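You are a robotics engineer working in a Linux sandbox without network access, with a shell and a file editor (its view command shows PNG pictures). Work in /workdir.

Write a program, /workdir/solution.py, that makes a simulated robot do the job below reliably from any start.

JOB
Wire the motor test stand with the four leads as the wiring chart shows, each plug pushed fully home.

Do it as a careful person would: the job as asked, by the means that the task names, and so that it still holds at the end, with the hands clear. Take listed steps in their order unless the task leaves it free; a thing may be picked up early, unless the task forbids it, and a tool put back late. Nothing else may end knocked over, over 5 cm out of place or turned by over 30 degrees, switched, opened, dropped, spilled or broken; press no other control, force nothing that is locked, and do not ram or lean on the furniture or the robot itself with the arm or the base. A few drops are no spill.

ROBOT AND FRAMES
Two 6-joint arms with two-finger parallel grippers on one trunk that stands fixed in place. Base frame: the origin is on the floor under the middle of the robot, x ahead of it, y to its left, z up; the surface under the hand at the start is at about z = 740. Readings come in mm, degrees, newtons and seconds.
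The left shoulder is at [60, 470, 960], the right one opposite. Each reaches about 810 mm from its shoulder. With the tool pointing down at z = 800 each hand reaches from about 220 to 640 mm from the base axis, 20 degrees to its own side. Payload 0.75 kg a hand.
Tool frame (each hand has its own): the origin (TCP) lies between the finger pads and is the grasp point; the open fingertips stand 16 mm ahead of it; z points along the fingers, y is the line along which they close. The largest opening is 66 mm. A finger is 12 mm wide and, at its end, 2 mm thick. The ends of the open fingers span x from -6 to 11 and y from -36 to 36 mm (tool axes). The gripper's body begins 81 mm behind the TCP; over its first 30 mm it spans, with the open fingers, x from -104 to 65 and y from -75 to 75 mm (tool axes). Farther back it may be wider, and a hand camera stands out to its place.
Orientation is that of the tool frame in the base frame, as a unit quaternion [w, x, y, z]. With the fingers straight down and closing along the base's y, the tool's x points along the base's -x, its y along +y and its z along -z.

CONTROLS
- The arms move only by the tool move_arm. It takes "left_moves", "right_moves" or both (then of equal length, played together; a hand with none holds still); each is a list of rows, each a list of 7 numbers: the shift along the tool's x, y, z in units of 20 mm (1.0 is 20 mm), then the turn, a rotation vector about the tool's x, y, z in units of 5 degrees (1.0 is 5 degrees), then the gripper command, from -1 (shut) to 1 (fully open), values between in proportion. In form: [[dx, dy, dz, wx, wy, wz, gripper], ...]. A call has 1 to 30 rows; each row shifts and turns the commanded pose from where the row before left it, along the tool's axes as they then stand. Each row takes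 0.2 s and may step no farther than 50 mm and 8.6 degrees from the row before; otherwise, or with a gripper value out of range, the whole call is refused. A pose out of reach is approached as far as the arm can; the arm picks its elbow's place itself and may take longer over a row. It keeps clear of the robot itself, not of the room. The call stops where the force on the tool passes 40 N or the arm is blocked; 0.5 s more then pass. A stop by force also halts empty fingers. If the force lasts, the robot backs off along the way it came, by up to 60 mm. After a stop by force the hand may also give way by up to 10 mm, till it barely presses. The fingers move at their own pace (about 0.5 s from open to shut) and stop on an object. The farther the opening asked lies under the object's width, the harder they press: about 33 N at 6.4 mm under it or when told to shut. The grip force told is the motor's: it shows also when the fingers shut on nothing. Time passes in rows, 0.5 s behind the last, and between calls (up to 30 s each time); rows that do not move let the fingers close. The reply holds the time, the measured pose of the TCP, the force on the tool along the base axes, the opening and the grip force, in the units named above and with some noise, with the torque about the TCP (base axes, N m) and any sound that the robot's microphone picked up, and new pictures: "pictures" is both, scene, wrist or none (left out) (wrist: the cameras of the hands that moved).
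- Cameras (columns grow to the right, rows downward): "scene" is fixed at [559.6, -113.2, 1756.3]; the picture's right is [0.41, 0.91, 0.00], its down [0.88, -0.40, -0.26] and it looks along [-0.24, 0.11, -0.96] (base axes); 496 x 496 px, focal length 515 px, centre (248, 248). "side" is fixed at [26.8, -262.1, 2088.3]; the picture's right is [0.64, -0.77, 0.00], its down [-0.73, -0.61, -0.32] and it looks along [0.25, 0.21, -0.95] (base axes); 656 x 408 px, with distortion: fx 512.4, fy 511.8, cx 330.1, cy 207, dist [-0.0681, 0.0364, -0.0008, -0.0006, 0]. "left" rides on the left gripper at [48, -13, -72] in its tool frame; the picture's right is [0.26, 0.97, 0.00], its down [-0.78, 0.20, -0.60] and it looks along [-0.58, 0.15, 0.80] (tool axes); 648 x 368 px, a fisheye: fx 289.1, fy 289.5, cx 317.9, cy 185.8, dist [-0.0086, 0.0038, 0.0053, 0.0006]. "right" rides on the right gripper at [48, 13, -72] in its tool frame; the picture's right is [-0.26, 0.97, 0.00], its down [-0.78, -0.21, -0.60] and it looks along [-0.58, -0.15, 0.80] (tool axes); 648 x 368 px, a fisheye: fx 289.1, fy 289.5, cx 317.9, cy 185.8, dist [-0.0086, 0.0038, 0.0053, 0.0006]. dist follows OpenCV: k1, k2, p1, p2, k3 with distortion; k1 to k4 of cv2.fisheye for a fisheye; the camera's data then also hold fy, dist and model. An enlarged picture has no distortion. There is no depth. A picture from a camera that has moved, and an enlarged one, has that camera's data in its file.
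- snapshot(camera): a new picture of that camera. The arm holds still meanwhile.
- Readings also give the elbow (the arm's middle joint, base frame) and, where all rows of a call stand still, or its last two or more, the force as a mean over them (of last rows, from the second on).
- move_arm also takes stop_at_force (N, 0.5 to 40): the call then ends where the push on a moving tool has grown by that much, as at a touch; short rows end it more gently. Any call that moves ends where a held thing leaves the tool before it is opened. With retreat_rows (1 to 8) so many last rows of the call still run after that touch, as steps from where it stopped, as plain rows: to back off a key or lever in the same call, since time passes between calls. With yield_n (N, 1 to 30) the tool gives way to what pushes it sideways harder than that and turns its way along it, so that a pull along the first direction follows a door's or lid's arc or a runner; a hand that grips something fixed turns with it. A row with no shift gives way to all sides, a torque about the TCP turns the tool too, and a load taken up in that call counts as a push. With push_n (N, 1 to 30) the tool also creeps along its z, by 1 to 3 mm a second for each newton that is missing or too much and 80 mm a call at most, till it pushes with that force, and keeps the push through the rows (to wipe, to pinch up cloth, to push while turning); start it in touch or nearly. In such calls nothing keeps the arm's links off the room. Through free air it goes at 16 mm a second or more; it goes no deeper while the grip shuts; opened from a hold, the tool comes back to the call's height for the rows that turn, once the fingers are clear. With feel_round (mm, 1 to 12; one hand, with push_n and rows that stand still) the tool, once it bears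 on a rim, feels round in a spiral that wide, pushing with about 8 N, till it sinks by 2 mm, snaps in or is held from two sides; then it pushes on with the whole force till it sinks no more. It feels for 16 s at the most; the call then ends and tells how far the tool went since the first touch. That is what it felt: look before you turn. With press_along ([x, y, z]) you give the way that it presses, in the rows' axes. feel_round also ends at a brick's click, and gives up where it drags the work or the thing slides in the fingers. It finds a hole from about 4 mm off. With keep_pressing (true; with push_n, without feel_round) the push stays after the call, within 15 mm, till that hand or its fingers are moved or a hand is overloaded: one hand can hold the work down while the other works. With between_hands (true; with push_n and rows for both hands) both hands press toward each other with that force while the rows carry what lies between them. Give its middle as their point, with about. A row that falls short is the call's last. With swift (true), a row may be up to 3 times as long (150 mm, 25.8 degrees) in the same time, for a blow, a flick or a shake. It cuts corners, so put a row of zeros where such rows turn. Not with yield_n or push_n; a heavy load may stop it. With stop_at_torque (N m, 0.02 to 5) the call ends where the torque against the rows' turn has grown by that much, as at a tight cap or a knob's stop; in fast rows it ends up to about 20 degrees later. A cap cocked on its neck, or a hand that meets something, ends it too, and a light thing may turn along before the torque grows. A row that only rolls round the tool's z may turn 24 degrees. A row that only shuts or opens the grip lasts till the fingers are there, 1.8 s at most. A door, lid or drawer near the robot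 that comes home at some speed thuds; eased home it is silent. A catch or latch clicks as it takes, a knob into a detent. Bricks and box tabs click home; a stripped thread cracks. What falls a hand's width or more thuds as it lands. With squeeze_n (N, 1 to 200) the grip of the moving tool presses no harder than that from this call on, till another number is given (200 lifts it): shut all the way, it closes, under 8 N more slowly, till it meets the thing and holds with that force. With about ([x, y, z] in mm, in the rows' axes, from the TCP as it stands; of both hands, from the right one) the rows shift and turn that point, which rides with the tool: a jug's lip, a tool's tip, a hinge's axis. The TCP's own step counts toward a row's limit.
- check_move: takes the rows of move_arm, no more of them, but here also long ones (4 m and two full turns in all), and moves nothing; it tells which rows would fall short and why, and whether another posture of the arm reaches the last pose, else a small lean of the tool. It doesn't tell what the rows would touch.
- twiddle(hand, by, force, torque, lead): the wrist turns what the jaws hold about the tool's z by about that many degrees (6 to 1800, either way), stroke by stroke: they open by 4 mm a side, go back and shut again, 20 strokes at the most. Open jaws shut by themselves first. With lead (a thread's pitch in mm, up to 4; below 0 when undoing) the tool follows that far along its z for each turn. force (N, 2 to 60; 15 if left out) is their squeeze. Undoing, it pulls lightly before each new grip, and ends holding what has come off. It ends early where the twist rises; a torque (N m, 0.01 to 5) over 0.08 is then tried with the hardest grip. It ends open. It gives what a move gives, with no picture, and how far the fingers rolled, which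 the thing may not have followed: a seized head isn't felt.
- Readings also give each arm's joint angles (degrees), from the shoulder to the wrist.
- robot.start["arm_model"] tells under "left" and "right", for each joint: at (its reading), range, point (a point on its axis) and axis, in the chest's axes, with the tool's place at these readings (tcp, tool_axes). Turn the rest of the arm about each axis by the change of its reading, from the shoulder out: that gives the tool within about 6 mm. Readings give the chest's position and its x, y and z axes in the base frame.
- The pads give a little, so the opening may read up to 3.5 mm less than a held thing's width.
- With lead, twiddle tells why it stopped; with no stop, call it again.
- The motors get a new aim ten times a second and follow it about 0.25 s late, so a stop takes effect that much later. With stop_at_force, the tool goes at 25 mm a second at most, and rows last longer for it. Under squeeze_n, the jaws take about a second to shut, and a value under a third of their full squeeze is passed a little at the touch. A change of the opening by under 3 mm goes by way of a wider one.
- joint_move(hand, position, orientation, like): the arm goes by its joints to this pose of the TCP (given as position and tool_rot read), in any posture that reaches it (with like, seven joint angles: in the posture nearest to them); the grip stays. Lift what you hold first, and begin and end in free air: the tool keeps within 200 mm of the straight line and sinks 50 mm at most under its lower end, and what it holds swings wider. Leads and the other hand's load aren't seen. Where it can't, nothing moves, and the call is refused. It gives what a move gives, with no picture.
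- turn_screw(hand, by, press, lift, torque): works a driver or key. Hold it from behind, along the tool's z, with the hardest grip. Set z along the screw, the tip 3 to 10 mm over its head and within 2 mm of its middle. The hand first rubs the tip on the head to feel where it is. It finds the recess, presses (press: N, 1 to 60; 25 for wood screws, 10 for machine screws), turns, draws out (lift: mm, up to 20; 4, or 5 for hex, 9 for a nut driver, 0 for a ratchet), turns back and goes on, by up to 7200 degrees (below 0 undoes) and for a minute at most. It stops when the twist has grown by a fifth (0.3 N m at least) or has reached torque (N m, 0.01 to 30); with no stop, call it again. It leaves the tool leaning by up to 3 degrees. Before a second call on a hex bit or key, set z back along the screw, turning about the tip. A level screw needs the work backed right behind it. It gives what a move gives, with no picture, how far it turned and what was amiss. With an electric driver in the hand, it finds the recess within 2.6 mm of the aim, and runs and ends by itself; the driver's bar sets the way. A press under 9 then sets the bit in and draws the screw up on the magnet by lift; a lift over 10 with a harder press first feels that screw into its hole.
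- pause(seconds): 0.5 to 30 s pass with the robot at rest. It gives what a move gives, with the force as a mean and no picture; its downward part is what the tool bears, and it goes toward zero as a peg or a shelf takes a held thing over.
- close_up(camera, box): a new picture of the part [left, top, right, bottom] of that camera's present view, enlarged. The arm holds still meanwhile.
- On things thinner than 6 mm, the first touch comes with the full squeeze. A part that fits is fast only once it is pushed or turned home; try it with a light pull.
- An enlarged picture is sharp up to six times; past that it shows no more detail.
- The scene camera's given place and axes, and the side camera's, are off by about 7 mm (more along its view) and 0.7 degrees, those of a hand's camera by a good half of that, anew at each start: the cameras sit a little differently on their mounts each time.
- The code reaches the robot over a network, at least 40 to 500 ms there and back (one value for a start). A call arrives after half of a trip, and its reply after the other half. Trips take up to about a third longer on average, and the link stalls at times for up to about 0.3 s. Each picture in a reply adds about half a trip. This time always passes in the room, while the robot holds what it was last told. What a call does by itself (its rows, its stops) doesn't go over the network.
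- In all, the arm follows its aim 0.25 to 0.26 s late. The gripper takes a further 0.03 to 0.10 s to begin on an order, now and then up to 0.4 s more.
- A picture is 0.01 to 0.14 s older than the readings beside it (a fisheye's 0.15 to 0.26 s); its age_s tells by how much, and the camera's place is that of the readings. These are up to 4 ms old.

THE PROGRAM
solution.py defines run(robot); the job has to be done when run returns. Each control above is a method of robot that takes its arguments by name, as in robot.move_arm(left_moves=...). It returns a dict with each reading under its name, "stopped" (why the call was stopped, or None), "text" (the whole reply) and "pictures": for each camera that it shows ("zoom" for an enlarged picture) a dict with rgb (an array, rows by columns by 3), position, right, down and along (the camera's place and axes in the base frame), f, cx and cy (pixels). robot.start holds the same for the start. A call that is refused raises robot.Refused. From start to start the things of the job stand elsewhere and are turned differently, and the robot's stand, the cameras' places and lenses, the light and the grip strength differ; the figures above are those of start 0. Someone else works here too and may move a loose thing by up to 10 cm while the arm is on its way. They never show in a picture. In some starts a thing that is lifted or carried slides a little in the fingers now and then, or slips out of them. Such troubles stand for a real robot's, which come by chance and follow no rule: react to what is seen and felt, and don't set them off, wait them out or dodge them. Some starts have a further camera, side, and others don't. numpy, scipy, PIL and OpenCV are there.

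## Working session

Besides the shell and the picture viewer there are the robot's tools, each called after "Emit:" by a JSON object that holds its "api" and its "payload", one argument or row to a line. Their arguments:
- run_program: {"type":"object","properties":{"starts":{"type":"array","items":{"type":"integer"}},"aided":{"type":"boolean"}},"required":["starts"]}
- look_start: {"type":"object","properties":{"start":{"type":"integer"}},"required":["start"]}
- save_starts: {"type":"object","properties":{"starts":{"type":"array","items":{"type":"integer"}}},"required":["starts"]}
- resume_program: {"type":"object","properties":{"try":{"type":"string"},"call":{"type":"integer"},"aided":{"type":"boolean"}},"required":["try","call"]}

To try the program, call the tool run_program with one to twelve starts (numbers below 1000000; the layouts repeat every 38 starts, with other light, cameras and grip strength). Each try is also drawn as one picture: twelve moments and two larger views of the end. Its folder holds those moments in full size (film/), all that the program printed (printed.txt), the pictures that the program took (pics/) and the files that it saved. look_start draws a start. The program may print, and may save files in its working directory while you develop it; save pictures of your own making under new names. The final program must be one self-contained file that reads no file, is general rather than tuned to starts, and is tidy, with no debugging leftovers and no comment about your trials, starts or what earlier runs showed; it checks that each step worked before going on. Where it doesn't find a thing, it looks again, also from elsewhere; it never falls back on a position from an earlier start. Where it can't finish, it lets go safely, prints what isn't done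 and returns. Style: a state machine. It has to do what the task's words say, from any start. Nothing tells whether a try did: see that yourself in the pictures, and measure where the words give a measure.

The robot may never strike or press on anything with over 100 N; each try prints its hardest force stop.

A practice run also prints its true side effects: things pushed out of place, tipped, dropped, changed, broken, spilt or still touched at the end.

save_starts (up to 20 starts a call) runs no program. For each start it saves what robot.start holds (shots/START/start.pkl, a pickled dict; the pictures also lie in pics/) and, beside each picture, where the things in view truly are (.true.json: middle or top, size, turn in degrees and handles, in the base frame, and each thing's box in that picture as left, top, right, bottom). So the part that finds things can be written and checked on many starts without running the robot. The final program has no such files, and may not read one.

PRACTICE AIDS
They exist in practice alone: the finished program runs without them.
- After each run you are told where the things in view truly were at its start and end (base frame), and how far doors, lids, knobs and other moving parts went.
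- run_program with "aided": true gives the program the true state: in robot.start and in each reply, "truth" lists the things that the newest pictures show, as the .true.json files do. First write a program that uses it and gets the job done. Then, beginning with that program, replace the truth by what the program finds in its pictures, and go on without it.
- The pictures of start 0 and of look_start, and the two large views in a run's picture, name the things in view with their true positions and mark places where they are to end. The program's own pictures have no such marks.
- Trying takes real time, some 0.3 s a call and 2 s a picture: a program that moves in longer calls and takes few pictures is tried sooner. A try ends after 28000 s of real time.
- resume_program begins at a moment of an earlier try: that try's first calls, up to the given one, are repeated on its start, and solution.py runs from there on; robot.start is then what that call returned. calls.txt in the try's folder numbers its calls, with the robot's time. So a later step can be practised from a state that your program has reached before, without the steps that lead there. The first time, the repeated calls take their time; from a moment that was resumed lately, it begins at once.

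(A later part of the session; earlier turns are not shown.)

Emit:
{"api": "run_program", "payload": {
  "starts": [260,261,262,263,264,265,266,267,268,269,270,271]
}}

```text
start 260: the program ran to its end; ended at 791 s after 704 calls; force stops 0; side effects: none; picture: runs/052_start260/film.png
truly, at the start (base frame, mm): orange lead middle [457.0, -98.0, 745.0]; orange plug middle [459.0, 105.0, 750.0], turned -1.0 degrees; orange plug middle [452.0, -301.0, 750.0], turned 179.0 degrees; grey lead middle [379.0, 89.0, 746.0]; grey plug middle [404.0, 269.0, 748.0], turned -6.0 degrees; grey plug middle [355.0, -92.0, 749.0], turned 177.0 degrees; yellow lead middle [357.0, 75.0, 743.0]; yellow plug middle [332.0, 327.0, 748.0], turned 5.0 degrees; yellow plug middle [394.0, -175.0, 748.0], turned -175.0 degrees; green lead middle [257.0, -34.0, 743.0]; green plug middle [231.0, 278.0, 747.0], turned 4.0 degrees; green plug middle [278.0, -345.0, 747.0], turned -176.0 degrees
truly, at the end (base frame, mm): orange lead middle [412.0, -25.0, 762.0]; orange plug middle [519.0, 55.0, 776.0], turned -90.0 degrees; orange plug middle [519.0, -105.0, 776.0], turned -90.0 degrees; grey lead middle [420.0, 304.0, 763.0]; grey plug middle [518.0, 370.0, 776.0], turned -90.0 degrees; grey plug middle [518.0, 235.0, 776.0], turned -90.0 degrees; yellow lead middle [401.0, -25.0, 756.0]; yellow plug middle [519.0, 115.0, 776.0], turned -90.0 degrees; yellow plug middle [519.0, -165.0, 776.0], turned -90.0 degrees; green lead middle [387.0, -27.0, 754.0]; green plug middle [518.0, 175.0, 776.0], turned -90.0 degrees; green plug middle [519.0, -225.0, 776.0], turned -90.0 degrees
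All eight plugs are home.

start 261: the program ran to its end; ended at 938 s after 698 calls; force stops 0; side effects: none; picture: runs/052_start261/film.png
truly, at the start (base frame, mm): orange lead middle [423.0, -33.0, 745.0]; orange plug middle [457.0, 167.0, 750.0], turned -10.0 degrees; orange plug middle [385.0, -233.0, 750.0], turned 170.0 degrees; grey lead middle [478.0, 149.0, 744.0]; grey plug middle [472.0, 331.0, 748.0], turned 2.0 degrees; grey plug middle [482.0, -33.0, 748.0], turned -178.0 degrees; yellow lead middle [352.0, 13.0, 743.0]; yellow plug middle [358.0, 266.0, 748.0], turned -2.0 degrees; yellow plug middle [343.0, -240.0, 748.0], turned 178.0 degrees; green lead middle [329.0, 178.0, 743.0]; green plug middle [368.0, 488.0, 747.0], turned -7.0 degrees; green plug middle [287.0, -131.0, 747.0], turned 173.0 degrees
truly, at the end (base frame, mm): orange lead middle [412.0, 25.0, 763.0]; orange plug middle [519.0, 105.0, 776.0], turned -90.0 degrees; orange plug middle [519.0, -55.0, 776.0], turned -90.0 degrees; grey lead middle [421.0, 351.0, 761.0]; grey plug middle [518.0, 420.0, 776.0], turned -90.0 degrees; grey plug middle [518.0, 285.0, 776.0], turned -90.0 degrees; yellow lead middle [402.0, 26.0, 756.0]; yellow plug middle [519.0, 165.0, 776.0], turned -90.0 degrees; yellow plug middle [519.0, -115.0, 776.0], turned -90.0 degrees; green lead middle [387.0, 23.0, 755.0]; green plug middle [518.0, 225.0, 776.0], turned -90.0 degrees; green plug middle [518.0, -175.0, 776.0], turned -90.0 degrees
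All eight plugs are home.

start 262: the program ran to its end; ended at 1169 s after 862 calls; force stops 0; side effects: none; picture: runs/052_start262/film.png
truly, at the start (base frame, mm): orange lead middle [433.0, -236.0, 745.0]; orange plug middle [429.0, -33.0, 750.0], turned 1.0 degrees; orange plug middle [433.0, -439.0, 750.0], turned -179.0 degrees; grey lead middle [313.0, 84.0, 744.0]; grey plug middle [318.0, 266.0, 748.0], turned 5.0 degrees; grey plug middle [286.0, -96.0, 748.0], turned 171.0 degrees; yellow lead middle [312.0, -133.0, 744.0]; yellow plug middle [269.0, 116.0, 748.0], turned 10.0 degrees; yellow plug middle [361.0, -381.0, 748.0], turned -163.0 degrees; green lead middle [352.0, -149.0, 743.0]; green plug middle [365.0, 163.0, 747.0], turned -3.0 degrees; green plug middle [337.0, -461.0, 747.0], turned 180.0 degrees; wiring chart middle [719.0, 2.0, 873.0], turned -89.0 degrees
truly, at the end (base frame, mm): orange lead middle [362.0, -125.0, 762.0]; orange plug middle [469.0, -45.0, 776.0], turned -90.0 degrees; orange plug middle [469.0, -205.0, 776.0], turned -90.0 degrees; grey lead middle [370.0, 204.0, 763.0]; grey plug middle [468.0, 270.0, 776.0], turned -90.0 degrees; grey plug middle [468.0, 135.0, 776.0], turned -90.0 degrees; yellow lead middle [366.0, -96.0, 757.0]; yellow plug middle [469.0, 15.0, 776.0], turned -91.0 degrees; yellow plug middle [468.0, -264.0, 776.0], turned -92.0 degrees; green lead middle [337.0, -128.0, 754.0]; green plug middle [468.0, 75.0, 776.0], turned -90.0 degrees; green plug middle [468.0, -325.0, 775.0], turned -90.0 degrees
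Not done: the green plug is not home in the motor block.

start 263: the program ran to its end; ended at 854 s after 767 calls; force stops 0; side effects: none; picture: runs/052_start263/film.png
truly, at the start (base frame, mm): orange lead middle [417.0, -175.0, 745.0]; orange plug middle [424.0, 28.0, 750.0], turned -3.0 degrees; orange plug middle [406.0, -378.0, 750.0], turned 177.0 degrees; grey lead middle [315.0, 138.0, 744.0]; grey plug middle [284.0, 317.0, 748.0], turned 7.0 degrees; grey plug middle [351.0, -41.0, 748.0], turned -167.0 degrees; yellow lead middle [340.0, 42.0, 743.0]; yellow plug middle [370.0, 293.0, 748.0], turned -7.0 degrees; yellow plug middle [310.0, -210.0, 748.0], turned 173.0 degrees; green lead middle [240.0, 84.0, 743.0]; green plug middle [268.0, 395.0, 747.0], turned -10.0 degrees; green plug middle [211.0, -227.0, 747.0], turned 174.0 degrees
truly, at the end (base frame, mm): orange lead middle [362.0, -73.0, 762.0]; orange plug middle [469.0, 5.0, 776.0], turned -91.0 degrees; orange plug middle [469.0, -155.0, 776.0], turned -90.0 degrees; grey lead middle [370.0, 254.0, 763.0]; grey plug middle [468.0, 320.0, 776.0], turned -90.0 degrees; grey plug middle [468.0, 185.0, 776.0], turned -90.0 degrees; yellow lead middle [351.0, -75.0, 756.0]; yellow plug middle [469.0, 65.0, 776.0], turned -90.0 degrees; yellow plug middle [469.0, -215.0, 776.0], turned -90.0 degrees; green lead middle [337.0, -77.0, 755.0]; green plug middle [468.0, 125.0, 776.0], turned -90.0 degrees; green plug middle [468.0, -275.0, 776.0], turned -90.0 degrees
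All eight plugs are home.

start 264: the program ran to its end; ended at 974 s after 742 calls; force stops 0; side effects: none; picture: runs/052_start264/film.png
truly, at the start (base frame, mm): orange lead middle [454.0, -190.0, 745.0]; orange plug middle [461.0, 10.0, 750.0], turned 7.0 degrees; orange plug middle [390.0, -380.0, 750.0], turned 155.0 degrees; grey lead middle [427.0, 120.0, 744.0]; grey plug middle [419.0, 302.0, 748.0], turned -4.0 degrees; grey plug middle [455.0, -60.0, 748.0], turned -170.0 degrees; yellow lead middle [406.0, -182.0, 743.0]; yellow plug middle [370.0, 68.0, 748.0], turned 8.0 degrees; yellow plug middle [440.0, -433.0, 748.0], turned -172.0 degrees; green lead middle [317.0, 11.0, 743.0]; green plug middle [267.0, 319.0, 747.0], turned 9.0 degrees; green plug middle [363.0, -299.0, 747.0], turned -171.0 degrees
truly, at the end (base frame, mm): orange lead middle [362.0, -75.0, 762.0]; orange plug middle [469.0, 5.0, 776.0], turned -91.0 degrees; orange plug middle [469.0, -155.0, 776.0], turned -90.0 degrees; grey lead middle [370.0, 254.0, 763.0]; grey plug middle [468.0, 320.0, 776.0], turned -90.0 degrees; grey plug middle [468.0, 185.0, 776.0], turned -90.0 degrees; yellow lead middle [355.0, -70.0, 759.0]; yellow plug middle [469.0, 65.0, 776.0], turned -90.0 degrees; yellow plug middle [469.0, -215.0, 776.0], turned -90.0 degrees; green lead middle [337.0, -77.0, 754.0]; green plug middle [468.0, 125.0, 776.0], turned -90.0 degrees; green plug middle [469.0, -275.0, 776.0], turned -90.0 degrees
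All eight plugs are home.

start 265: the program ran to its end; ended at 952 s after 895 calls; force stops 0; side effects: none; picture: runs/052_start265/film.png
truly, at the start (base frame, mm): orange lead middle [456.0, -39.0, 745.0]; orange plug middle [493.0, 161.0, 750.0], turned -13.0 degrees; orange plug middle [428.0, -240.0, 750.0], turned 174.0 degrees; grey lead middle [432.0, 61.0, 744.0]; grey plug middle [465.0, 240.0, 748.0], turned -11.0 degrees; grey plug middle [384.0, -115.0, 748.0], turned 160.0 degrees; yellow lead middle [402.0, -167.0, 743.0]; yellow plug middle [415.0, 85.0, 748.0], turned -4.0 degrees; yellow plug middle [382.0, -419.0, 748.0], turned 176.0 degrees; green lead middle [243.0, -21.0, 743.0]; green plug middle [245.0, 292.0, 747.0], turned -1.0 degrees; green plug middle [237.0, -333.0, 747.0], turned 179.0 degrees
truly, at the end (base frame, mm): orange lead middle [412.0, -74.0, 762.0]; orange plug middle [519.0, 6.0, 776.0], turned -92.0 degrees; orange plug middle [519.0, -155.0, 776.0], turned -90.0 degrees; grey lead middle [420.0, 254.0, 763.0]; grey plug middle [518.0, 320.0, 776.0], turned -90.0 degrees; grey plug middle [518.0, 185.0, 776.0], turned -90.0 degrees; yellow lead middle [401.0, -74.0, 756.0]; yellow plug middle [519.0, 65.0, 776.0], turned -90.0 degrees; yellow plug middle [519.0, -215.0, 776.0], turned -90.0 degrees; green lead middle [387.0, -76.0, 753.0]; green plug middle [518.0, 125.0, 775.0], turned -90.0 degrees; green plug middle [519.0, -275.0, 776.0], turned -90.0 degrees
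Not done: the green plug is not home in the servo drive.

start 266: the program ran to its end; ended at 1148 s after 786 calls; force stops 0; side effects: none; picture: runs/052_start266/film.png
truly, at the start (base frame, mm): orange lead middle [419.0, -124.0, 745.0]; orange plug middle [414.0, 79.0, 750.0], turned 1.0 degrees; orange plug middle [420.0, -327.0, 750.0], turned -179.0 degrees; grey lead middle [350.0, 180.0, 744.0]; grey plug middle [418.0, 349.0, 748.0], turned -23.0 degrees; grey plug middle [272.0, 15.0, 748.0], turned 150.0 degrees; yellow lead middle [307.0, -104.0, 743.0]; yellow plug middle [401.0, 129.0, 748.0], turned -31.0 degrees; yellow plug middle [237.0, -347.0, 748.0], turned 164.0 degrees; green lead middle [311.0, -19.0, 744.0]; green plug middle [281.0, 292.0, 747.0], turned 4.0 degrees; green plug middle [323.0, -330.0, 747.0], turned 175.0 degrees; wiring chart middle [736.0, -3.0, 873.0], turned -90.0 degrees
truly, at the end (base frame, mm): orange lead middle [362.0, -75.0, 762.0]; orange plug middle [469.0, 5.0, 776.0], turned -90.0 degrees; orange plug middle [469.0, -155.0, 776.0], turned -90.0 degrees; grey lead middle [370.0, 254.0, 763.0]; grey plug middle [468.0, 320.0, 776.0], turned -90.0 degrees; grey plug middle [468.0, 185.0, 776.0], turned -90.0 degrees; yellow lead middle [351.0, -69.0, 758.0]; yellow plug middle [469.0, 65.0, 776.0], turned -90.0 degrees; yellow plug middle [469.0, -215.0, 776.0], turned -90.0 degrees; green lead middle [340.0, -87.0, 755.0]; green plug middle [468.0, 125.0, 776.0], turned -90.0 degrees; green plug middle [469.0, -275.0, 776.0], turned -90.0 degrees
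All eight plugs are home.

start 267: the program ran to its end; ended at 1200 s after 860 calls; force stops 0; side effects: none; picture: runs/052_start267/film.png
truly, at the start (base frame, mm): orange lead middle [406.0, -189.0, 745.0]; orange plug middle [404.0, 14.0, 750.0], turned 0.0 degrees; orange plug middle [404.0, -392.0, 750.0], turned 180.0 degrees; grey lead middle [406.0, 85.0, 744.0]; grey plug middle [355.0, 260.0, 748.0], turned 15.0 degrees; grey plug middle [455.0, -91.0, 748.0], turned -164.0 degrees; yellow lead middle [265.0, -106.0, 743.0]; yellow plug middle [201.0, 139.0, 748.0], turned 14.0 degrees; yellow plug middle [327.0, -351.0, 748.0], turned -166.0 degrees; green lead middle [345.0, -160.0, 743.0]; green plug middle [427.0, 140.0, 747.0], turned -21.0 degrees; green plug middle [284.0, -466.0, 747.0], turned 170.0 degrees
truly, at the end (base frame, mm): orange lead middle [280.0, -28.0, 753.0]; orange plug middle [469.0, -45.0, 776.0], turned -90.0 degrees; orange plug middle [180.0, -122.0, 750.0], turned -170.0 degrees; grey lead middle [374.0, 195.0, 758.0]; grey plug middle [468.0, 270.0, 776.0], turned -90.0 degrees; grey plug middle [469.0, 135.0, 776.0], turned -90.0 degrees; yellow lead middle [254.0, -174.0, 751.0]; yellow plug middle [167.0, 27.0, 748.0], turned -9.0 degrees; yellow plug middle [469.0, -265.0, 776.0], turned -90.0 degrees; green lead middle [341.0, -133.0, 754.0]; green plug middle [468.0, 75.0, 776.0], turned -90.0 degrees; green plug middle [468.0, -325.0, 776.0], turned -90.0 degrees
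Not done: the yellow plug is not home in the servo drive.
Not done: the orange plug is not home in the motor block.

start 268: the program ran to its end; ended at 785 s after 687 calls; force stops 0; side effects: none; picture: runs/052_start268/film.png
truly, at the start (base frame, mm): orange lead middle [434.0, -102.0, 745.0]; orange plug middle [450.0, 100.0, 750.0], turned -5.0 degrees; orange plug middle [414.0, -304.0, 750.0], turned 175.0 degrees; grey lead middle [371.0, 249.0, 744.0]; grey plug middle [334.0, 427.0, 748.0], turned 11.0 degrees; grey plug middle [407.0, 70.0, 748.0], turned -168.0 degrees; yellow lead middle [327.0, -116.0, 743.0]; yellow plug middle [282.0, 133.0, 748.0], turned 10.0 degrees; yellow plug middle [369.0, -366.0, 748.0], turned -170.0 degrees; green lead middle [264.0, -101.0, 743.0]; green plug middle [249.0, 211.0, 747.0], turned 2.0 degrees; green plug middle [274.0, -413.0, 747.0], turned -178.0 degrees
truly, at the end (base frame, mm): orange lead middle [362.0, -76.0, 763.0]; orange plug middle [469.0, 5.0, 776.0], turned -90.0 degrees; orange plug middle [469.0, -155.0, 776.0], turned -89.0 degrees; grey lead middle [370.0, 254.0, 763.0]; grey plug middle [468.0, 320.0, 776.0], turned -90.0 degrees; grey plug middle [468.0, 185.0, 776.0], turned -90.0 degrees; yellow lead middle [351.0, -75.0, 756.0]; yellow plug middle [469.0, 65.0, 776.0], turned -90.0 degrees; yellow plug middle [469.0, -215.0, 776.0], turned -90.0 degrees; green lead middle [337.0, -77.0, 755.0]; green plug middle [468.0, 125.0, 776.0], turned -90.0 degrees; green plug middle [468.0, -275.0, 776.0], turned -90.0 degrees
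All eight plugs are home.

start 269: the program ran to its end; ended at 874 s after 685 calls; force stops 0; side effects: none; picture: runs/052_start269/film.png
truly, at the start (base frame, mm): orange lead middle [362.0, -109.0, 747.0]; orange plug middle [342.0, 94.0, 751.0], turned 6.0 degrees; orange plug middle [369.0, -311.0, 750.0], turned 179.0 degrees; grey lead middle [370.0, 58.0, 744.0]; grey plug middle [401.0, 238.0, 748.0], turned -10.0 degrees; grey plug middle [336.0, -122.0, 748.0], turned 170.0 degrees; yellow lead middle [309.0, -95.0, 748.0]; yellow plug middle [269.0, 154.0, 748.0], turned 6.0 degrees; yellow plug middle [365.0, -340.0, 770.0], turned -167.0 degrees; green lead middle [349.0, -151.0, 743.0]; green plug middle [403.0, 157.0, 747.0], turned -10.0 degrees; green plug middle [291.0, -458.0, 747.0], turned 172.0 degrees; wiring chart middle [718.0, 57.0, 873.0], turned -91.0 degrees
truly, at the end (base frame, mm): orange lead middle [362.0, -76.0, 766.0]; orange plug middle [469.0, 5.0, 776.0], turned 47.0 degrees; orange plug middle [469.0, -155.0, 776.0], turned 158.0 degrees; grey lead middle [371.0, 250.0, 759.0]; grey plug middle [468.0, 320.0, 776.0], turned -90.0 degrees; grey plug middle [468.0, 185.0, 776.0], turned -90.0 degrees; yellow lead middle [351.0, -74.0, 757.0]; yellow plug middle [469.0, 65.0, 776.0], turned -90.0 degrees; yellow plug middle [469.0, -215.0, 776.0], turned -90.0 degrees; green lead middle [346.0, -81.0, 753.0]; green plug middle [468.0, 125.0, 776.0], turned -90.0 degrees; green plug middle [469.0, -275.0, 776.0], turned -90.0 degrees
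All eight plugs are home.

start 270: the program ran to its end; ended at 888 s after 700 calls; force stops 0; side effects: none; picture: runs/052_start270/film.png
truly, at the start (base frame, mm): orange lead middle [369.0, -143.0, 745.0]; orange plug middle [360.0, 60.0, 750.0], turned 2.0 degrees; orange plug middle [375.0, -346.0, 750.0], turned -178.0 degrees; grey lead middle [361.0, 162.0, 745.0]; grey plug middle [425.0, 331.0, 748.0], turned -16.0 degrees; grey plug middle [255.0, 17.0, 749.0], turned 136.0 degrees; yellow lead middle [323.0, -14.0, 743.0]; yellow plug middle [294.0, 237.0, 748.0], turned 6.0 degrees; yellow plug middle [348.0, -266.0, 748.0], turned -174.0 degrees; green lead middle [239.0, 35.0, 743.0]; green plug middle [289.0, 343.0, 747.0], turned -9.0 degrees; green plug middle [186.0, -273.0, 747.0], turned 171.0 degrees
truly, at the end (base frame, mm): orange lead middle [362.0, -76.0, 762.0]; orange plug middle [469.0, 5.0, 776.0], turned -90.0 degrees; orange plug middle [469.0, -155.0, 776.0], turned -89.0 degrees; grey lead middle [370.0, 254.0, 763.0]; grey plug middle [468.0, 320.0, 776.0], turned -90.0 degrees; grey plug middle [468.0, 185.0, 776.0], turned -90.0 degrees; yellow lead middle [352.0, -72.0, 756.0]; yellow plug middle [469.0, 65.0, 776.0], turned -90.0 degrees; yellow plug middle [469.0, -215.0, 776.0], turned -89.0 degrees; green lead middle [337.0, -77.0, 754.0]; green plug middle [468.0, 125.0, 776.0], turned -90.0 degrees; green plug middle [469.0, -275.0, 776.0], turned -90.0 degrees
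All eight plugs are home.

start 271: the program did not end by itself; ended at 402 s after 250 calls; force stops 0; side effects: none; picture: runs/052_start271/film.png
truly, at the start (base frame, mm): orange lead middle [365.0, 55.0, 746.0]; orange plug middle [395.0, 255.0, 750.0], turned -6.0 degrees; orange plug middle [313.0, -141.0, 751.0], turned 162.0 degrees; grey lead middle [425.0, 141.0, 744.0]; grey plug middle [408.0, 323.0, 748.0], turned 5.0 degrees; grey plug middle [439.0, -41.0, 748.0], turned -175.0 degrees; yellow lead middle [340.0, -81.0, 743.0]; yellow plug middle [291.0, 167.0, 748.0], turned 11.0 degrees; yellow plug middle [387.0, -329.0, 748.0], turned -169.0 degrees; green lead middle [242.0, 56.0, 743.0]; green plug middle [292.0, 365.0, 747.0], turned -9.0 degrees; green plug middle [189.0, -252.0, 747.0], turned 171.0 degrees; wiring chart middle [732.0, 71.0, 873.0], turned -89.0 degrees
truly, at the end (base frame, mm): orange lead middle [364.0, 55.0, 746.0]; orange plug middle [395.0, 256.0, 750.0], turned -6.0 degrees; orange plug middle [313.0, -141.0, 751.0], turned 162.0 degrees; grey lead middle [371.0, 302.0, 761.0]; grey plug middle [468.0, 370.0, 776.0], turned -90.0 degrees; grey plug middle [468.0, 235.0, 776.0], turned -90.0 degrees; yellow lead middle [340.0, -81.0, 743.0]; yellow plug middle [291.0, 167.0, 748.0], turned 11.0 degrees; yellow plug middle [387.0, -329.0, 748.0], turned -169.0 degrees; green lead middle [242.0, 56.0, 743.0]; green plug middle [292.0, 365.0, 747.0], turned -9.0 degrees; green plug middle [189.0, -252.0, 747.0], turned 171.0 degrees; wiring chart middle [732.0, 71.0, 873.0], turned -89.0 degrees
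```

```bash
cd /workdir; r=runs/052_start271; ls $r; cat $r/printed.txt | tail; tail -25 $r/log.txt | cut -c1-220; tail -5 $r/calls.txt | cut -c1-200; for s in 260 261 262 263 264 265 266 267 268 269 270; do tail -1 runs/052_start$s/log.txt; done; free -m; nproc
```

```text
calls.txt
film
film.png
log.txt
o
pics
printed.txt
solution.py
   377.9 l at [461.3 234.  789.7] 4 err [ 1.6  0.3 -0.2] F [-16.9   5.9   2.9] w 19.3 g 33.2  
  [68] both: share 0.73 n 252 [482.8 233.9 775.3] hd -0.7 [ 0.3 -0.1]
  [68] both: share 1.00 n 123 [486.6 143.7 775.7] hd 0.2 [0. 0.]
REL [ 6.97  0.09 -0.41] [ 0.24 -0.14 -0.87] held [-14.96   0.05  21.  ] [-0.5   0.95 -0.25]
PRESS 11
   382.0 l at [462.  233.5 789.7] 4 err [-0.4  0.1  0. ] F [-18.5   4.    2.1] w 19.3 g 32.5  
  [69] both: share 0.75 n 253 [484.5 233.8 775.5] hd -0.6 [ 0.1 -0.3]
  [69] both: share 1.00 n 122 [486.8 143.7 775.8] hd 0.1 [-0. -0.]
REL [ 8.45  0.05 -0.21] [ 0.16 -0.3  -0.68] held [-15.     0.02  20.87] [-0.49  0.77 -0.28]
PRESS 13
   386.1 l at [466.5 233.7 789.7] 4 err [ 2.4  0.3 -0.1] F [-24.    5.1   1.1] w 19.3 g 32.3  ['heard: snap']
  [70] both: share 0.75 n 254 [487.9 233.9 775.3] hd -0.4 [0.1 0. ]
  [70] both: share 1.00 n 119 [487.  143.7 775.6] hd 0.2 [0. 0.]
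REL [11.62  0.16 -0.37] [ 0.11  0.02 -0.58] held [-14.89   0.05  20.91] [-0.35  1.02 -0.21]
PRESS 10
   390.2 l at [466.8 233.6 789.5] 4 err [1.  0.  0.1] F [-19.1   2.5   4.4] w 19.3 g 32.9  
  [71] both: share 0.75 n 254 [488.2 234.1 775.3] hd -0.2 [ 0.2 -0.1]
  [71] both: share 1.00 n 119 [487.2 143.7 775.7] hd 0.2 [0. 0.]
REL [11.71  0.31 -0.41] [ 0.13 -0.12 -0.36] held [-14.9    0.06  20.91] [-0.36  0.96 -0.18]
PRESS 0
   394.3 l at [466.7 233.8 789.7] 4 err [0.6 0.1 0.2] F [-7.7  4.2  2.8] w 19.3 g 32.8  
STATE release
   396.6 l at [466.1 234.  789.5] 1 err [ 0.   0.3 -0. ] F [-3.2  1.8  0.1] w 35.5 g 0.1  
   398.6 l at [459.2 235.1 887.1] 5 err [-1.5  1.4 -2.9] F [ 0.   0.4 -6.7] w 35.5 g 0.0  
   400.1 l at [467.4 232.4 894.3] 2 err [ 0.8 -1.3  1. ] F [-10.3   5.8  -0.8] w 65.9 g 0.0  
246 396.6 s move_arm
247 398.6 s move_arm
248 400.1 s move_arm
249 401.5 s pause
250 402.0 s close_up
RSS 404 cpu 65.004975367
RSS 401 cpu 63.367057411
RSS 410 cpu 72.835210955
RSS 409 cpu 69.941939517
RSS 373 cpu 74.446261892
RSS 385 cpu 81.642310647
RSS 366 cpu 69.458209563
RSS 362 cpu 84.69679456
RSS 345 cpu 62.844753784
RSS 347 cpu 61.766918861
RSS 352 cpu 62.630811929
               total        used        free      shared  buff/cache   available
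Mem:            3984         434        2861          13         968        3550
Swap:              0           0           0
2
```

```bash
cd /workdir; for s in 262 265 267; do r=runs/052_start$s; echo == $r; grep -E "UNTHREAD|PLAN.*close|LAY|STOP|inspect.*share 0.* n 2[0-9][0-9] |STATE (check|let_go|withdraw)" $r/log.txt | sed -e 's/ dep .* hind/ hind/' -e 's/share.*//' | cut -c1-150; done
```

```text
== runs/052_start262
  PLAN orange [428. -39. 748.] -> servo t0f0 right direct st -17 op 35 hind 0.0 cost 1.1 post 0.4 close
  [38] inspect orange 0.04 1.00: 
  PLAN orange [ 366. -347.  748.] -> motor t0f0 right direct st -22 op 35 hind 0.5 cost 1.6 post -2.8 close
  [62] inspect orange 0.01 0.86: 
  PLAN yellow [ 355. -377.  747.] -> motor t0f0 right direct st -13 op 30 hind 0.0 cost 0.4 post 1.4 close
  [86] inspect yellow 0.11 0.91: 
  PLAN yellow [268. 107. 748.] -> servo t0f0 left direct st -17 op 30 hind 0.0 cost 0.0 post -2.8 close
  [102] inspect yellow 0.03 0.96: 
  PLAN grey [318. 259. 745.] -> jog b t0f0 left direct st -17 op 35 hind 0.0 cost 0.0 post 2.4 close
UNTHREAD 171.2144253182512 [315.39 249.11 816.54] [330.   420.32 816.54]
  [130] inspect grey -0.02 0.94: 
  PLAN grey [370.  23. 746.] -> servo t0f0 left direct st -13 op 29 hind 6.4 cost 7.9 post 0.7 close
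  [154] inspect grey 0.01 0.98: 
  PLAN green [ 334. -458.  745.] -> motor t0f0 right direct st -17 op 37 hind 0.0 cost 0.0 post 2.3 close
UNTHREAD -108.49826305865611 [ 331.34 -446.95  818.6 ] [ 331.34 -520.    864.69]
  [176] inspect green 0.60 0.85: 
  [177] inspect green 0.63 0.85: 
  [178] inspect green 0.52 0.82: 
  PLAN green [360.  77. 746.] -> servo t0f0 left direct st -17 op 37 hind 0.0 cost 0.0 post 2.1 close
STATE withdraw
  [209] inspect green 0.19 0.95: 
STATE check
  [250] inspect yellow 0.58 0.91: 
  [251] inspect yellow 0.45 0.91: 
  [252] inspect orange -0.01 0.86: 
  [253] inspect orange 0.00 1.00: 
  [254] inspect yellow 0.39 1.00: 
  [255] inspect green 0.15 0.96: 
  [256] inspect grey -0.14 0.99: 
  [257] inspect grey -0.08 0.97: 
== runs/052_start265
  PLAN grey [465. 237. 745.] -> jog b t0f0 left direct st -17 op 35 hind 0.0 cost 0.3 post 2.3 close
  [41] inspect grey -0.21 0.97: 
  PLAN grey [367.  50. 745.] -> servo t0f0 left direct st -17 op 35 hind 0.0 cost 0.0 post -2.8 close
  [64] inspect grey -0.14 0.89: 
  PLAN orange [ 435. -230.  749.] -> motor t0f0 right direct st -17 op 35 hind 0.0 cost 0.0 post 0.5 close
  [86] inspect orange 0.02 0.88: 
  PLAN orange [474. 140. 749.] -> servo t0f0 left direct st -17 op 35 hind 0.0 cost 0.8 post -2.8 close
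STATE withdraw
STATE withdraw
STATE withdraw
  [124] inspect orange 0.22 1.00: 
  PLAN yellow [415.  79. 747.] -> servo t0f0 left direct st -17 op 30 hind 0.0 cost 0.3 post 1.3 close
  [147] inspect yellow -0.09 0.96: 
  PLAN yellow [ 393. -339.  746.] -> motor t0f0 right direct st -17 op 30 hind 0.0 cost 0.0 post -2.8 close
  [164] inspect yellow 0.03 0.90: 
  PLAN green [ 243. -326.  745.] -> motor t0f0 right direct st -17 op 31 hind 0.0 cost 5.3 post 2.5 close
UNTHREAD -185.68900163233974 [ 255.97 -320.    820.09] [ 330.   -505.69  820.09]
STATE withdraw
  [196] inspect green 0.10 0.84: 
  PLAN green [248. 152. 746.] -> servo t0f0 left direct st -17 op 37 hind 0.0 cost 2.2 post -2.8 close
  [218] inspect green 0.60 0.95: 
  [219] inspect green 0.70 0.95: 
  [220] inspect green 0.68 0.94: 
STATE check
  [261] inspect green 0.05 0.84: 
  [262] inspect yellow -0.04 0.90: 
  [263] inspect orange 0.00 0.82: 
  [264] inspect orange -0.04 1.00: 
  [265] inspect yellow -0.14 0.99: 
  [266] inspect grey -0.23 0.99: 
  [267] inspect grey -0.25 0.96: 
== runs/052_start267
  PLAN grey [358. 255. 744.] -> jog b t0f0 left direct st -17 op 35 hind 0.0 cost 0.0 post 2.4 close
STATE withdraw
  [44] inspect grey -0.13 0.99: 
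  PLAN grey [439.  -3. 744.] -> servo t0f0 left direct st -13 op 29 hind 3.6 cost 5.5 post -0.7 close
  [68] inspect grey -0.06 0.98: 
  PLAN orange [402.  12. 751.] -> servo t0f0 right direct st -17 op 35 hind 0.0 cost 0.0 post 0.5 close
  [91] inspect orange -0.02 1.00: 
  PLAN orange [ 367. -340.  749.] -> motor t0f0 right direct st -17 op 29 hind 1.1 cost 1.6 post -2.8 close
LAY at [315.   -26.66 750.5 ] 0.11428177403899574
  PLAN orange [217. -84. 751.] -> motor t1f1 right RAKE-17 st -48 op 8 hind 0.0 cost 5.8 post -2.2 close
  PLAN yellow [ 336. -327.  747.] -> motor t0f0 right direct st -13 op 30 hind 0.0 cost 0.4 post 1.4 close
UNTHREAD -66.10473327130488 [ 325.39 -320.46  821.45] [ 330.   -386.56  821.45]
  [125] inspect yellow 0.05 0.84: 
  PLAN green [ 296. -459.  745.] -> motor t0f0 right direct st -17 op 37 hind 0.0 cost 0.0 post 2.3 close
UNTHREAD -95.6961759449917 [ 290.76 -448.09  822.4 ] [ 330.   -520.    853.32]
LAY at [ 365.   -322.47  747.  ] -0.27593035420348044
  PLAN green [ 352. -339.  746.] -> motor t1f1 right direct st -17 op 37 hind 0.0 cost 1.6 post 2.9 close
UNTHREAD -77.48070484498535 [ 335.6  -339.93  821.53] [ 335.6  -417.41  821.53]
LAY at [ 340.   -296.11  747.  ] 0.6920879088223856
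  PLAN green [ 349. -349.  746.] -> motor t2f2 right direct st -22 op 37 hind 0.0 cost 2.7 post 3.8 close
UNTHREAD -62.88731780548004 [ 329.37 -348.98  822.85] [ 330.   -411.87  822.85]
  [177] inspect green -0.04 0.85: 
  PLAN green [322.  95. 743.] -> servo t0f0 left direct st -17 op 37 hind 0.0 cost 0.0 post -2.8 close
  [203] inspect green 0.21 0.98: 
STATE check
  [244] inspect green 0.00 0.86: 
  [245] inspect yellow 0.04 0.84: 
  [246] inspect orange -0.00 1.00: 
  [247] inspect green 0.21 1.00: 
  [248] inspect grey -0.14 0.96: 
  [249] inspect grey -0.14 0.99: 
```

```bash
cd /workdir; r=runs/052_start262; n=$(grep -n "UNTHREAD -108" $r/log.txt | cut -d: -f1); sed -n "$n,+85p" $r/log.txt | grep -v "both:" | cut -c1-190
```

```text
UNTHREAD -108.49826305865611 [ 331.34 -446.95  818.6 ] [ 331.34 -520.    864.69]
   784.0 r at [ 328.4 -519.5  863.3] 5 err [-2.9  0.5 -1.4] F [ 0.5  1.  -6.4] w 22.0 g 28.2  
STATE carry
   788.3 r at [ 404.1 -330.5  825.4] 17 err [ 2.1 -4.4  2.9] F [-6.4 -4.   1.4] w 22.0 g 28.0  
STATE align
REL [-36.79  -5.72  35.21] [ 0.04 -0.44  0.61] held [-16.62  -0.22  19.85] [-0.2   1.03 -0.34]
   791.6 r at [ 415.4 -324.1  790.3] 2 err [-1.8  0.3  0.2] F [-5.  -2.9  3.7] w 22.0 g 27.8  
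   792.8 r at [ 431.4 -323.7  790.2] 1 err [0.2 1.2 0.1] F [-8.2 -1.9  1.7] w 22.0 g 28.0  
REL [-13.     2.48   1.01] [-0.33  0.19 -1.21] held [-16.63  -0.22  19.89] [-0.13  1.06 -0.33]
   796.6 r at [ 440.9 -326.5  788.5] 5 err [-0.2  0.5 -0. ] F [-7.6 -1.2  2.5] w 22.0 g 28.2  
STATE feed
REL [-3.28  0.2  -0.07] [ 0.11 -0.19 -0.11] held [-16.62  -0.17  19.79] [-0.08  0.94 -0.26]
PRESS 0
   800.1 r at [ 443.1 -326.5  787.7] 4 err [ 0.8  0.2 -0.9] F [-7.4 -1.9  2.6] w 22.0 g 28.2  
REL [-0.97  0.51 -0.78] [ 0.18 -0.21 -0.09] held [-16.61  -0.16  19.81] [-0.05  0.97 -0.24]
STATE push
PRESS 3
   803.7 r at [ 445.3 -326.5  788.9] 4 err [1.4 0.3 0.3] F [-9.6 -1.1  3.6] w 22.0 g 28.3  
REL [1.11 0.18 0.01] [0.14 0.12 0.22] held [-16.57  -0.22  19.86] [-0.12  1.11 -0.31]
PRESS 6
   807.3 r at [ 449.  -326.9  788.6] 4 err [ 2.7 -0.3  0.1] F [-12.7  -4.3   3.7] w 22.0 g 27.9  
REL [ 4.73  0.07 -0.02] [-0.19 -0.11  0.39] held [-16.59  -0.21  19.92] [-0.29  1.14 -0.29]
PRESS 9
   810.9 r at [ 451.5 -327.   788.7] 4 err [ 1.6 -0.4  0.1] F [-21.6  -4.9   5.4] w 22.0 g 27.9  
REL [8.25 0.17 0.1 ] [ 0.28 -0.23  0.2 ] held [-16.61  -0.15  19.79] [-0.05  0.97 -0.19]
PRESS 11
   814.5 r at [ 455.2 -327.2  788.6] 4 err [ 1.9 -0.5 -0.1] F [-21.2  -3.9   6.4] w 22.0 g 28.2  ['heard: snap']
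REL [10.59  0.21  0.02] [ 0.1  -0.11  0.16] held [-16.57  -0.14  19.8 ] [-0.12  1.05 -0.21]
PRESS 10
   818.5 r at [ 455.3 -327.1  788.5] 4 err [ 0.3 -0.2 -0.1] F [-23.9  -4.6   8.3] w 22.0 g 27.7  
REL [10.57 -0.69 -2.35] [-0.99  2.76 -0.88] held [-15.9   -0.84  21.53] [-1.19  3.83 -1.24]
PRESS 0
   822.2 r at [ 454.8 -327.2  786.8] 4 err [ 0.4  0.6 -0.2] F [-4.6  0.3 11.5] w 22.0 g 28.4  
STATE release
   823.4 r at [ 458.  -327.   787.6] 1 err [3.6 0.8 0.6] F [ 0.1 -0.3  2.6] w 37.0 g 0.1  
   825.5 r at [ 450.5 -330.3  887.8] 6 err [-1.3 -2.7 -2.2] F [-0.3  0.4 -5.2] w 37.0 g 0.0  
   826.9 r at [ 456.9 -327.3  892.9] 3 err [-0.3 -0.5 -0.3] F [-7.6 -1.6  0. ] w 66.0 g 0.0  
  [176] inspect green 0.60 0.85: share 0.77 n 256 [ 477.2 -327.3  775.4] hd -0.8 [-1.1 -1.5]
  [176] inspect green 0.60 0.85: share 0.95 n 366 [ 477.7 -267.2  775.6] hd -0.4 [0.3 0.6]
   830.7 r at [ 442.8 -338.6  931.4] 4 err [-0.6 -1.5  0.3] F [ 8.4  2.9 -2. ] w 66.0 g 0.0  
  [177] inspect green 0.63 0.85: share 0.78 n 261 [ 477.3 -326.7  776.1] hd -0.4 [ 0.5 -2. ]
  [177] inspect green 0.63 0.85: share 0.95 n 398 [ 477.9 -266.9  775.7] hd -0.6 [-0.   0.6]
   835.1 r at [ 444.8 -316.6  931.1] 7 err [ 1.5  0.  -0. ] F [-7.3 -4.8  0.2] w 66.0 g 0.1  
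  [178] inspect green 0.52 0.82: share 0.73 n 257 [ 477.2 -327.5  775.9] hd -0.6 [ 0.4 -2. ]
  [178] inspect green 0.52 0.82: share 0.92 n 383 [ 477.5 -267.9  775.9] hd -0.4 [0.4 0.7]
STATE choose
STATE survey
   839.5 r at [ 337.8 -119.9 1060. ] 7 err [0.9 0.1 0.7] F [-6.4 -8.4 -4.7] w 66.0 g 0.0  
   843.1 r at [ 312.1 -120.3 1067.6] 4 err [ 2.3 -0.3 -1. ] F [-8.6 -8.9 -5.6] w 66.0 g 0.1  
   847.2 r at [ 334.  -368.5 1060.3] 7 err [-2.9  1.5  1. ] F [5.7 4.  3.6] w 66.0 g 0.0  
   850.6 r at [ 311.  -369.4 1067.2] 3 err [ 1.2  0.6 -1.4] F [-7.  -1.3 -4.9] w 66.0 g 0.1  
   853.5 r at [ 310.3 -369.5 1068.4] 1 err [ 0.5  0.5 -0.2] F [ 3.8  3.  -1.5] w 66.0 g 0.0  
   855.8 l at [ 332.9  117.5 1056.5] 7 err [-4.  -2.5 -2.7] F [-6.   8.  -4.8] w 65.6 g 0.1  
   859.5 l at [ 312.9  120.8 1069.9] 4 err [3.1 0.8 1.3] F [-8.5  8.4 -5.6] w 65.6 g 0.2  
   863.8 l at [ 333.5  368.8 1060.4] 7 err [-3.4 -1.2  1.1] F [ 6.1 -3.5  2.8] w 65.6 g 0.1  
   867.2 l at [ 311.8  370.1 1067.8] 3 err [ 2.   0.1 -0.8] F [-6.8  0.5 -4. ] w 65.6 g 0.1  
PLUGS 
     green [360.36  79.29 747.76] 93 0.99
STATE choose
  PLAN green [360.  79. 748.] -> servo t0f0 left direct st -17 op 37 dep 3.3 roll 0 tilt 20 yaw 0 hind 0.0 cost 0.0 post 3.1 
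STATE approach
   872.1 l at [373.9  56.7 941.1] 10 err [-0.5 -4.3 -3.6] F [-10.4  14.8  -4.1] w 65.6 g 0.0  
  [187] green 0.97: share 0.93 n 178 [359.3  93.8 746.5] hd 92.6 [-0.3 -1.2]
STATE choose
  PLAN green [360.  77. 746.] -> servo t0f0 left direct st -17 op 37 dep 3.3 roll 0 tilt 20 yaw 0 hind 0.0 cost 0.0 post 2.1 close
STATE grasp
   879.3 l at [360.6  75.5 880.5] 21 err [ 0.3  4.1 -2.4] F [-4.8  8.7  0.7] w 51.5 g 0.0  
   880.9 l at [361.8  69.  805.4] 4 err [ 1.4 -2.4  2.5] F [-1.1  1.9  2.7] w 51.5 g 0.1  
```

```bash
cd /workdir; r=runs/052_start265; n=$(grep -n "PLAN green .248. 152.*close" $r/log.txt | cut -d: -f1); sed -n "$((n+12)),+85p" $r/log.txt | grep -v "both:" | cut -c1-190
```

```text
   760.7 l at [252.3 144.1 816.7] 4 err [-2.9  0.7 -4.7] F [-1.4 -0.6 -5.7] w 22.5 g 20.7  
  [208] held: share 0.82 n 262 [248.9 165.3 803.9] hd 96.4 [2.5 0.4]
HELD [-4.36  0.59  0.02] [-0.44 -0.07  0.97]
STATE carry
   766.0 l at [455.6 129.  823.8] 17 err [-0.8  2.6  0.8] F [-7.2  8.   2.1] w 22.5 g 20.8  
STATE align
REL [-42.7    3.21  34.93] [0.85 0.22 1.18] held [-16.26   0.18  20.01] [-3.92  0.43  0.59]
   768.5 l at [473.7 126.6 788.3] 2 err [-0.8  1.  -0.1] F [-9.4  9.1  2.3] w 22.5 g 20.9  
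   769.3 l at [488.1 125.4 788.3] 1 err [-0.4 -0.3 -0.1] F [-8.5  8.4  2.9] w 22.5 g 21.0  
REL [-10.24  -0.84   0.19] [-0.39  0.04 -0.29] held [-16.15   0.11  19.96] [-3.93  0.58  0.5 ]
   772.0 l at [495.2 125.5 787.4] 4 err [-0.7 -0.2 -0.2] F [-9.7  8.6  2.5] w 22.5 g 20.9  
STATE feed
REL [-3.25 -0.75 -0.56] [ 0.15 -0.07  0.04] held [-16.22   0.07  19.89] [-3.91  0.39  0.41]
PRESS 0
   774.7 l at [497.1 126.  788.6] 4 err [ 0.1 -0.3  0.6] F [-10.6   8.7   2.2] w 22.5 g 21.3  
REL [-1.1  -0.21  0.24] [0.31 0.03 0.04] held [-16.16   0.13  19.96] [-3.73  0.53  0.51]
STATE push
PRESS 3
   777.5 l at [500.5 126.8 788.4] 4 err [2.  0.6 0.3] F [-8.6  5.4  2.1] w 22.5 g 20.7  
REL [2.27 0.31 0.13] [ 0.29 -0.13 -0.22] held [-16.16   0.15  20.02] [-3.43  0.72  0.54]
PRESS 6
   780.2 l at [503.2 127.  788.3] 4 err [1.4 0.4 0.2] F [-15.5   9.6   3.3] w 22.5 g 21.2  
REL [5.1  0.33 0.04] [ 0.07 -0.27 -0.27] held [-16.11   0.13  20.05] [-3.42  0.88  0.53]
PRESS 9
   782.9 l at [504.7 127.2 788. ] 4 err [0.  0.4 0.1] F [-21.9   9.6   3.8] w 22.5 g 20.8  
REL [6.5  0.02 0.65] [-0.18 -0.99 -0.85] held [-16.16  -0.02  19.53] [-3.65  0.28  0.31]
PRESS 11
   785.6 l at [509.3 127.3 788.3] 4 err [ 2.8  0.4 -0. ] F [-21.8   8.9   1.5] w 22.3 g 21.4  ['heard: snap']
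REL [10.61 -0.03  0.14] [ 0.96  0.21 -0.27] held [-15.76   0.03  20.02] [-2.93  1.44  0.39]
PRESS 10
   788.8 l at [509.7 127.  788.1] 4 err [ 0.3  0.  -0. ] F [-13.2  -0.6   5.2] w 22.3 g 20.6  
REL [10.81  1.11 -2.89] [2.87 3.42 1.37] held [-14.93   1.03  22.28] [-0.83  4.78  1.87]
PRESS 0
   791.9 l at [508.6 127.  786.4] 4 err [-0.1 -1.1  0.5] F [-1.1 -2.9  4.8] w 22.1 g 20.9  
STATE release
   792.9 l at [510.4 126.4 786.2] 1 err [ 1.7 -1.7  0.2] F [-1.1 -0.4  0.2] w 37.1 g 0.1  
   794.7 l at [501.3 126.3 888.8] 6 err [-2.5  0.2 -1.2] F [ 0.3  0.4 -6.3] w 37.1 g 0.1  
   795.9 l at [513.3 130.2 893.6] 3 err [2.1 1.9 0.3] F [-12.3   9.6  -1.4] w 65.9 g 0.0  
  [218] inspect green 0.60 0.95: share 0.83 n 269 [530.7 128.1 774.9] hd 0.8 [ 0.5 -2.4]
  [218] inspect green 0.60 0.95: share 0.88 n 527 [531.1  98.  774.6] hd 0.8 [-0.   0.7]
   798.7 l at [495.7 117.8 927.2] 3 err [-1.7 -0.3 -4. ] F [-9.4  9.7 -3. ] w 65.9 g 0.0  
  [219] inspect green 0.70 0.95: share 0.82 n 255 [530.3 129.  775.2] hd 1.2 [ 0.  -1.4]
  [219] inspect green 0.70 0.95: share 0.89 n 560 [530.8  98.9 775.1] hd 0.7 [-0.4  0.8]
   802.2 l at [498.5 140.3 935.2] 6 err [1.1 1.7 4.1] F [ 13.4 -11.8   0.3] w 65.9 g 0.0  
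  [220] inspect green 0.68 0.94: share 0.80 n 261 [530.7 127.8 775.2] hd 0.7 [-0.7 -2.4]
  [220] inspect green 0.68 0.94: share 0.91 n 533 [531.3  97.8 774.6] hd 0.9 [0.2 0.7]
STATE choose
STATE survey
   805.5 l at [ 387.2  118.2 1059.5] 5 err [-0.8 -1.8  0.2] F [ 1.6 -0.5 -4. ] w 65.9 g 0.0  
   808.2 l at [ 310.8  121.8 1069.5] 4 err [1.  1.8 1. ] F [ 0.6  0.7 -4.6] w 65.9 g 0.1  
   811.6 l at [ 387.5  368.7 1061.2] 7 err [-0.5 -1.3  2. ] F [ 7.4 -3.7  4.2] w 65.9 g 0.1  
   814.1 l at [ 312.4  371.2 1067.5] 3 err [ 2.6  1.2 -1.1] F [ 8.7 -1.5  3.5] w 65.9 g 0.1  
   816.2 l at [ 309.1  370.5 1068.4] 1 err [-0.7  0.5 -0.2] F [-0.4  1.7 -5.2] w 65.9 g 0.1  
   818.2 r at [ 382.6 -114.1 1054. ] 7 err [-5.3  5.9 -5.2] F [ -8.9 -10.5  -6.1] w 65.9 g 0.0  
   820.8 r at [ 313.6 -121.8 1069. ] 3 err [ 3.8 -1.8  0.5] F [ 9.6 10.2  4.1] w 65.9 g 0.0  
   824.0 r at [ 386.1 -370.8 1060.8] 7 err [-1.9 -0.8  1.6] F [8.2 2.5 4.3] w 65.9 g 0.1  
   826.5 r at [ 309.9 -371.7 1068.1] 3 err [ 0.1 -1.7 -0.4] F [ 3.  -0.4 -2.3] w 65.9 g 0.1  
PLUGS
STATE choose
STATE survey
   830.0 r at [ 390.  -103.1 1057. ] 8 err [-6.   2.9 -2.3] F [ -9.2 -10.4  -4.8] w 65.9 g 0.0  
   834.6 r at [ 395.7 -358.2 1058.8] 7 err [-0.2 -2.2 -0.5] F [7.9 2.6 4.8] w 65.9 g 0.0  
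   837.3 r at [ 307.9 -305.1 1069.4] 4 err [1.4 0.2 0.9] F [-7.1 -4.7 -4.4] w 65.9 g 0.0  
   840.0 r at [ 310.9 -370.8 1067.9] 4 err [ 1.1 -0.8 -0.7] F [9.  1.4 3.8] w 65.9 g 0.1  
   842.0 l at [ 392.   129.6 1055.3] 7 err [-4.  -4.4 -4. ] F [-8.  10.7 -5.6] w 65.9 g 0.1  
   844.7 l at [ 308.3  184.6 1072. ] 4 err [ 1.7 -0.1  3.4] F [ 6.7 -8.3  4.1] w 65.9 g 0.0  
   847.9 l at [ 394.5  384.4 1059.8] 6 err [-1.5  0.4  0.6] F [ 8.5 -3.6  4.2] w 65.9 g 0.1  
   850.4 l at [ 308.3  435.1 1067.7] 3 err [ 1.7  0.4 -0.8] F [ 8.  -0.4  4. ] w 65.9 g 0.0  
```

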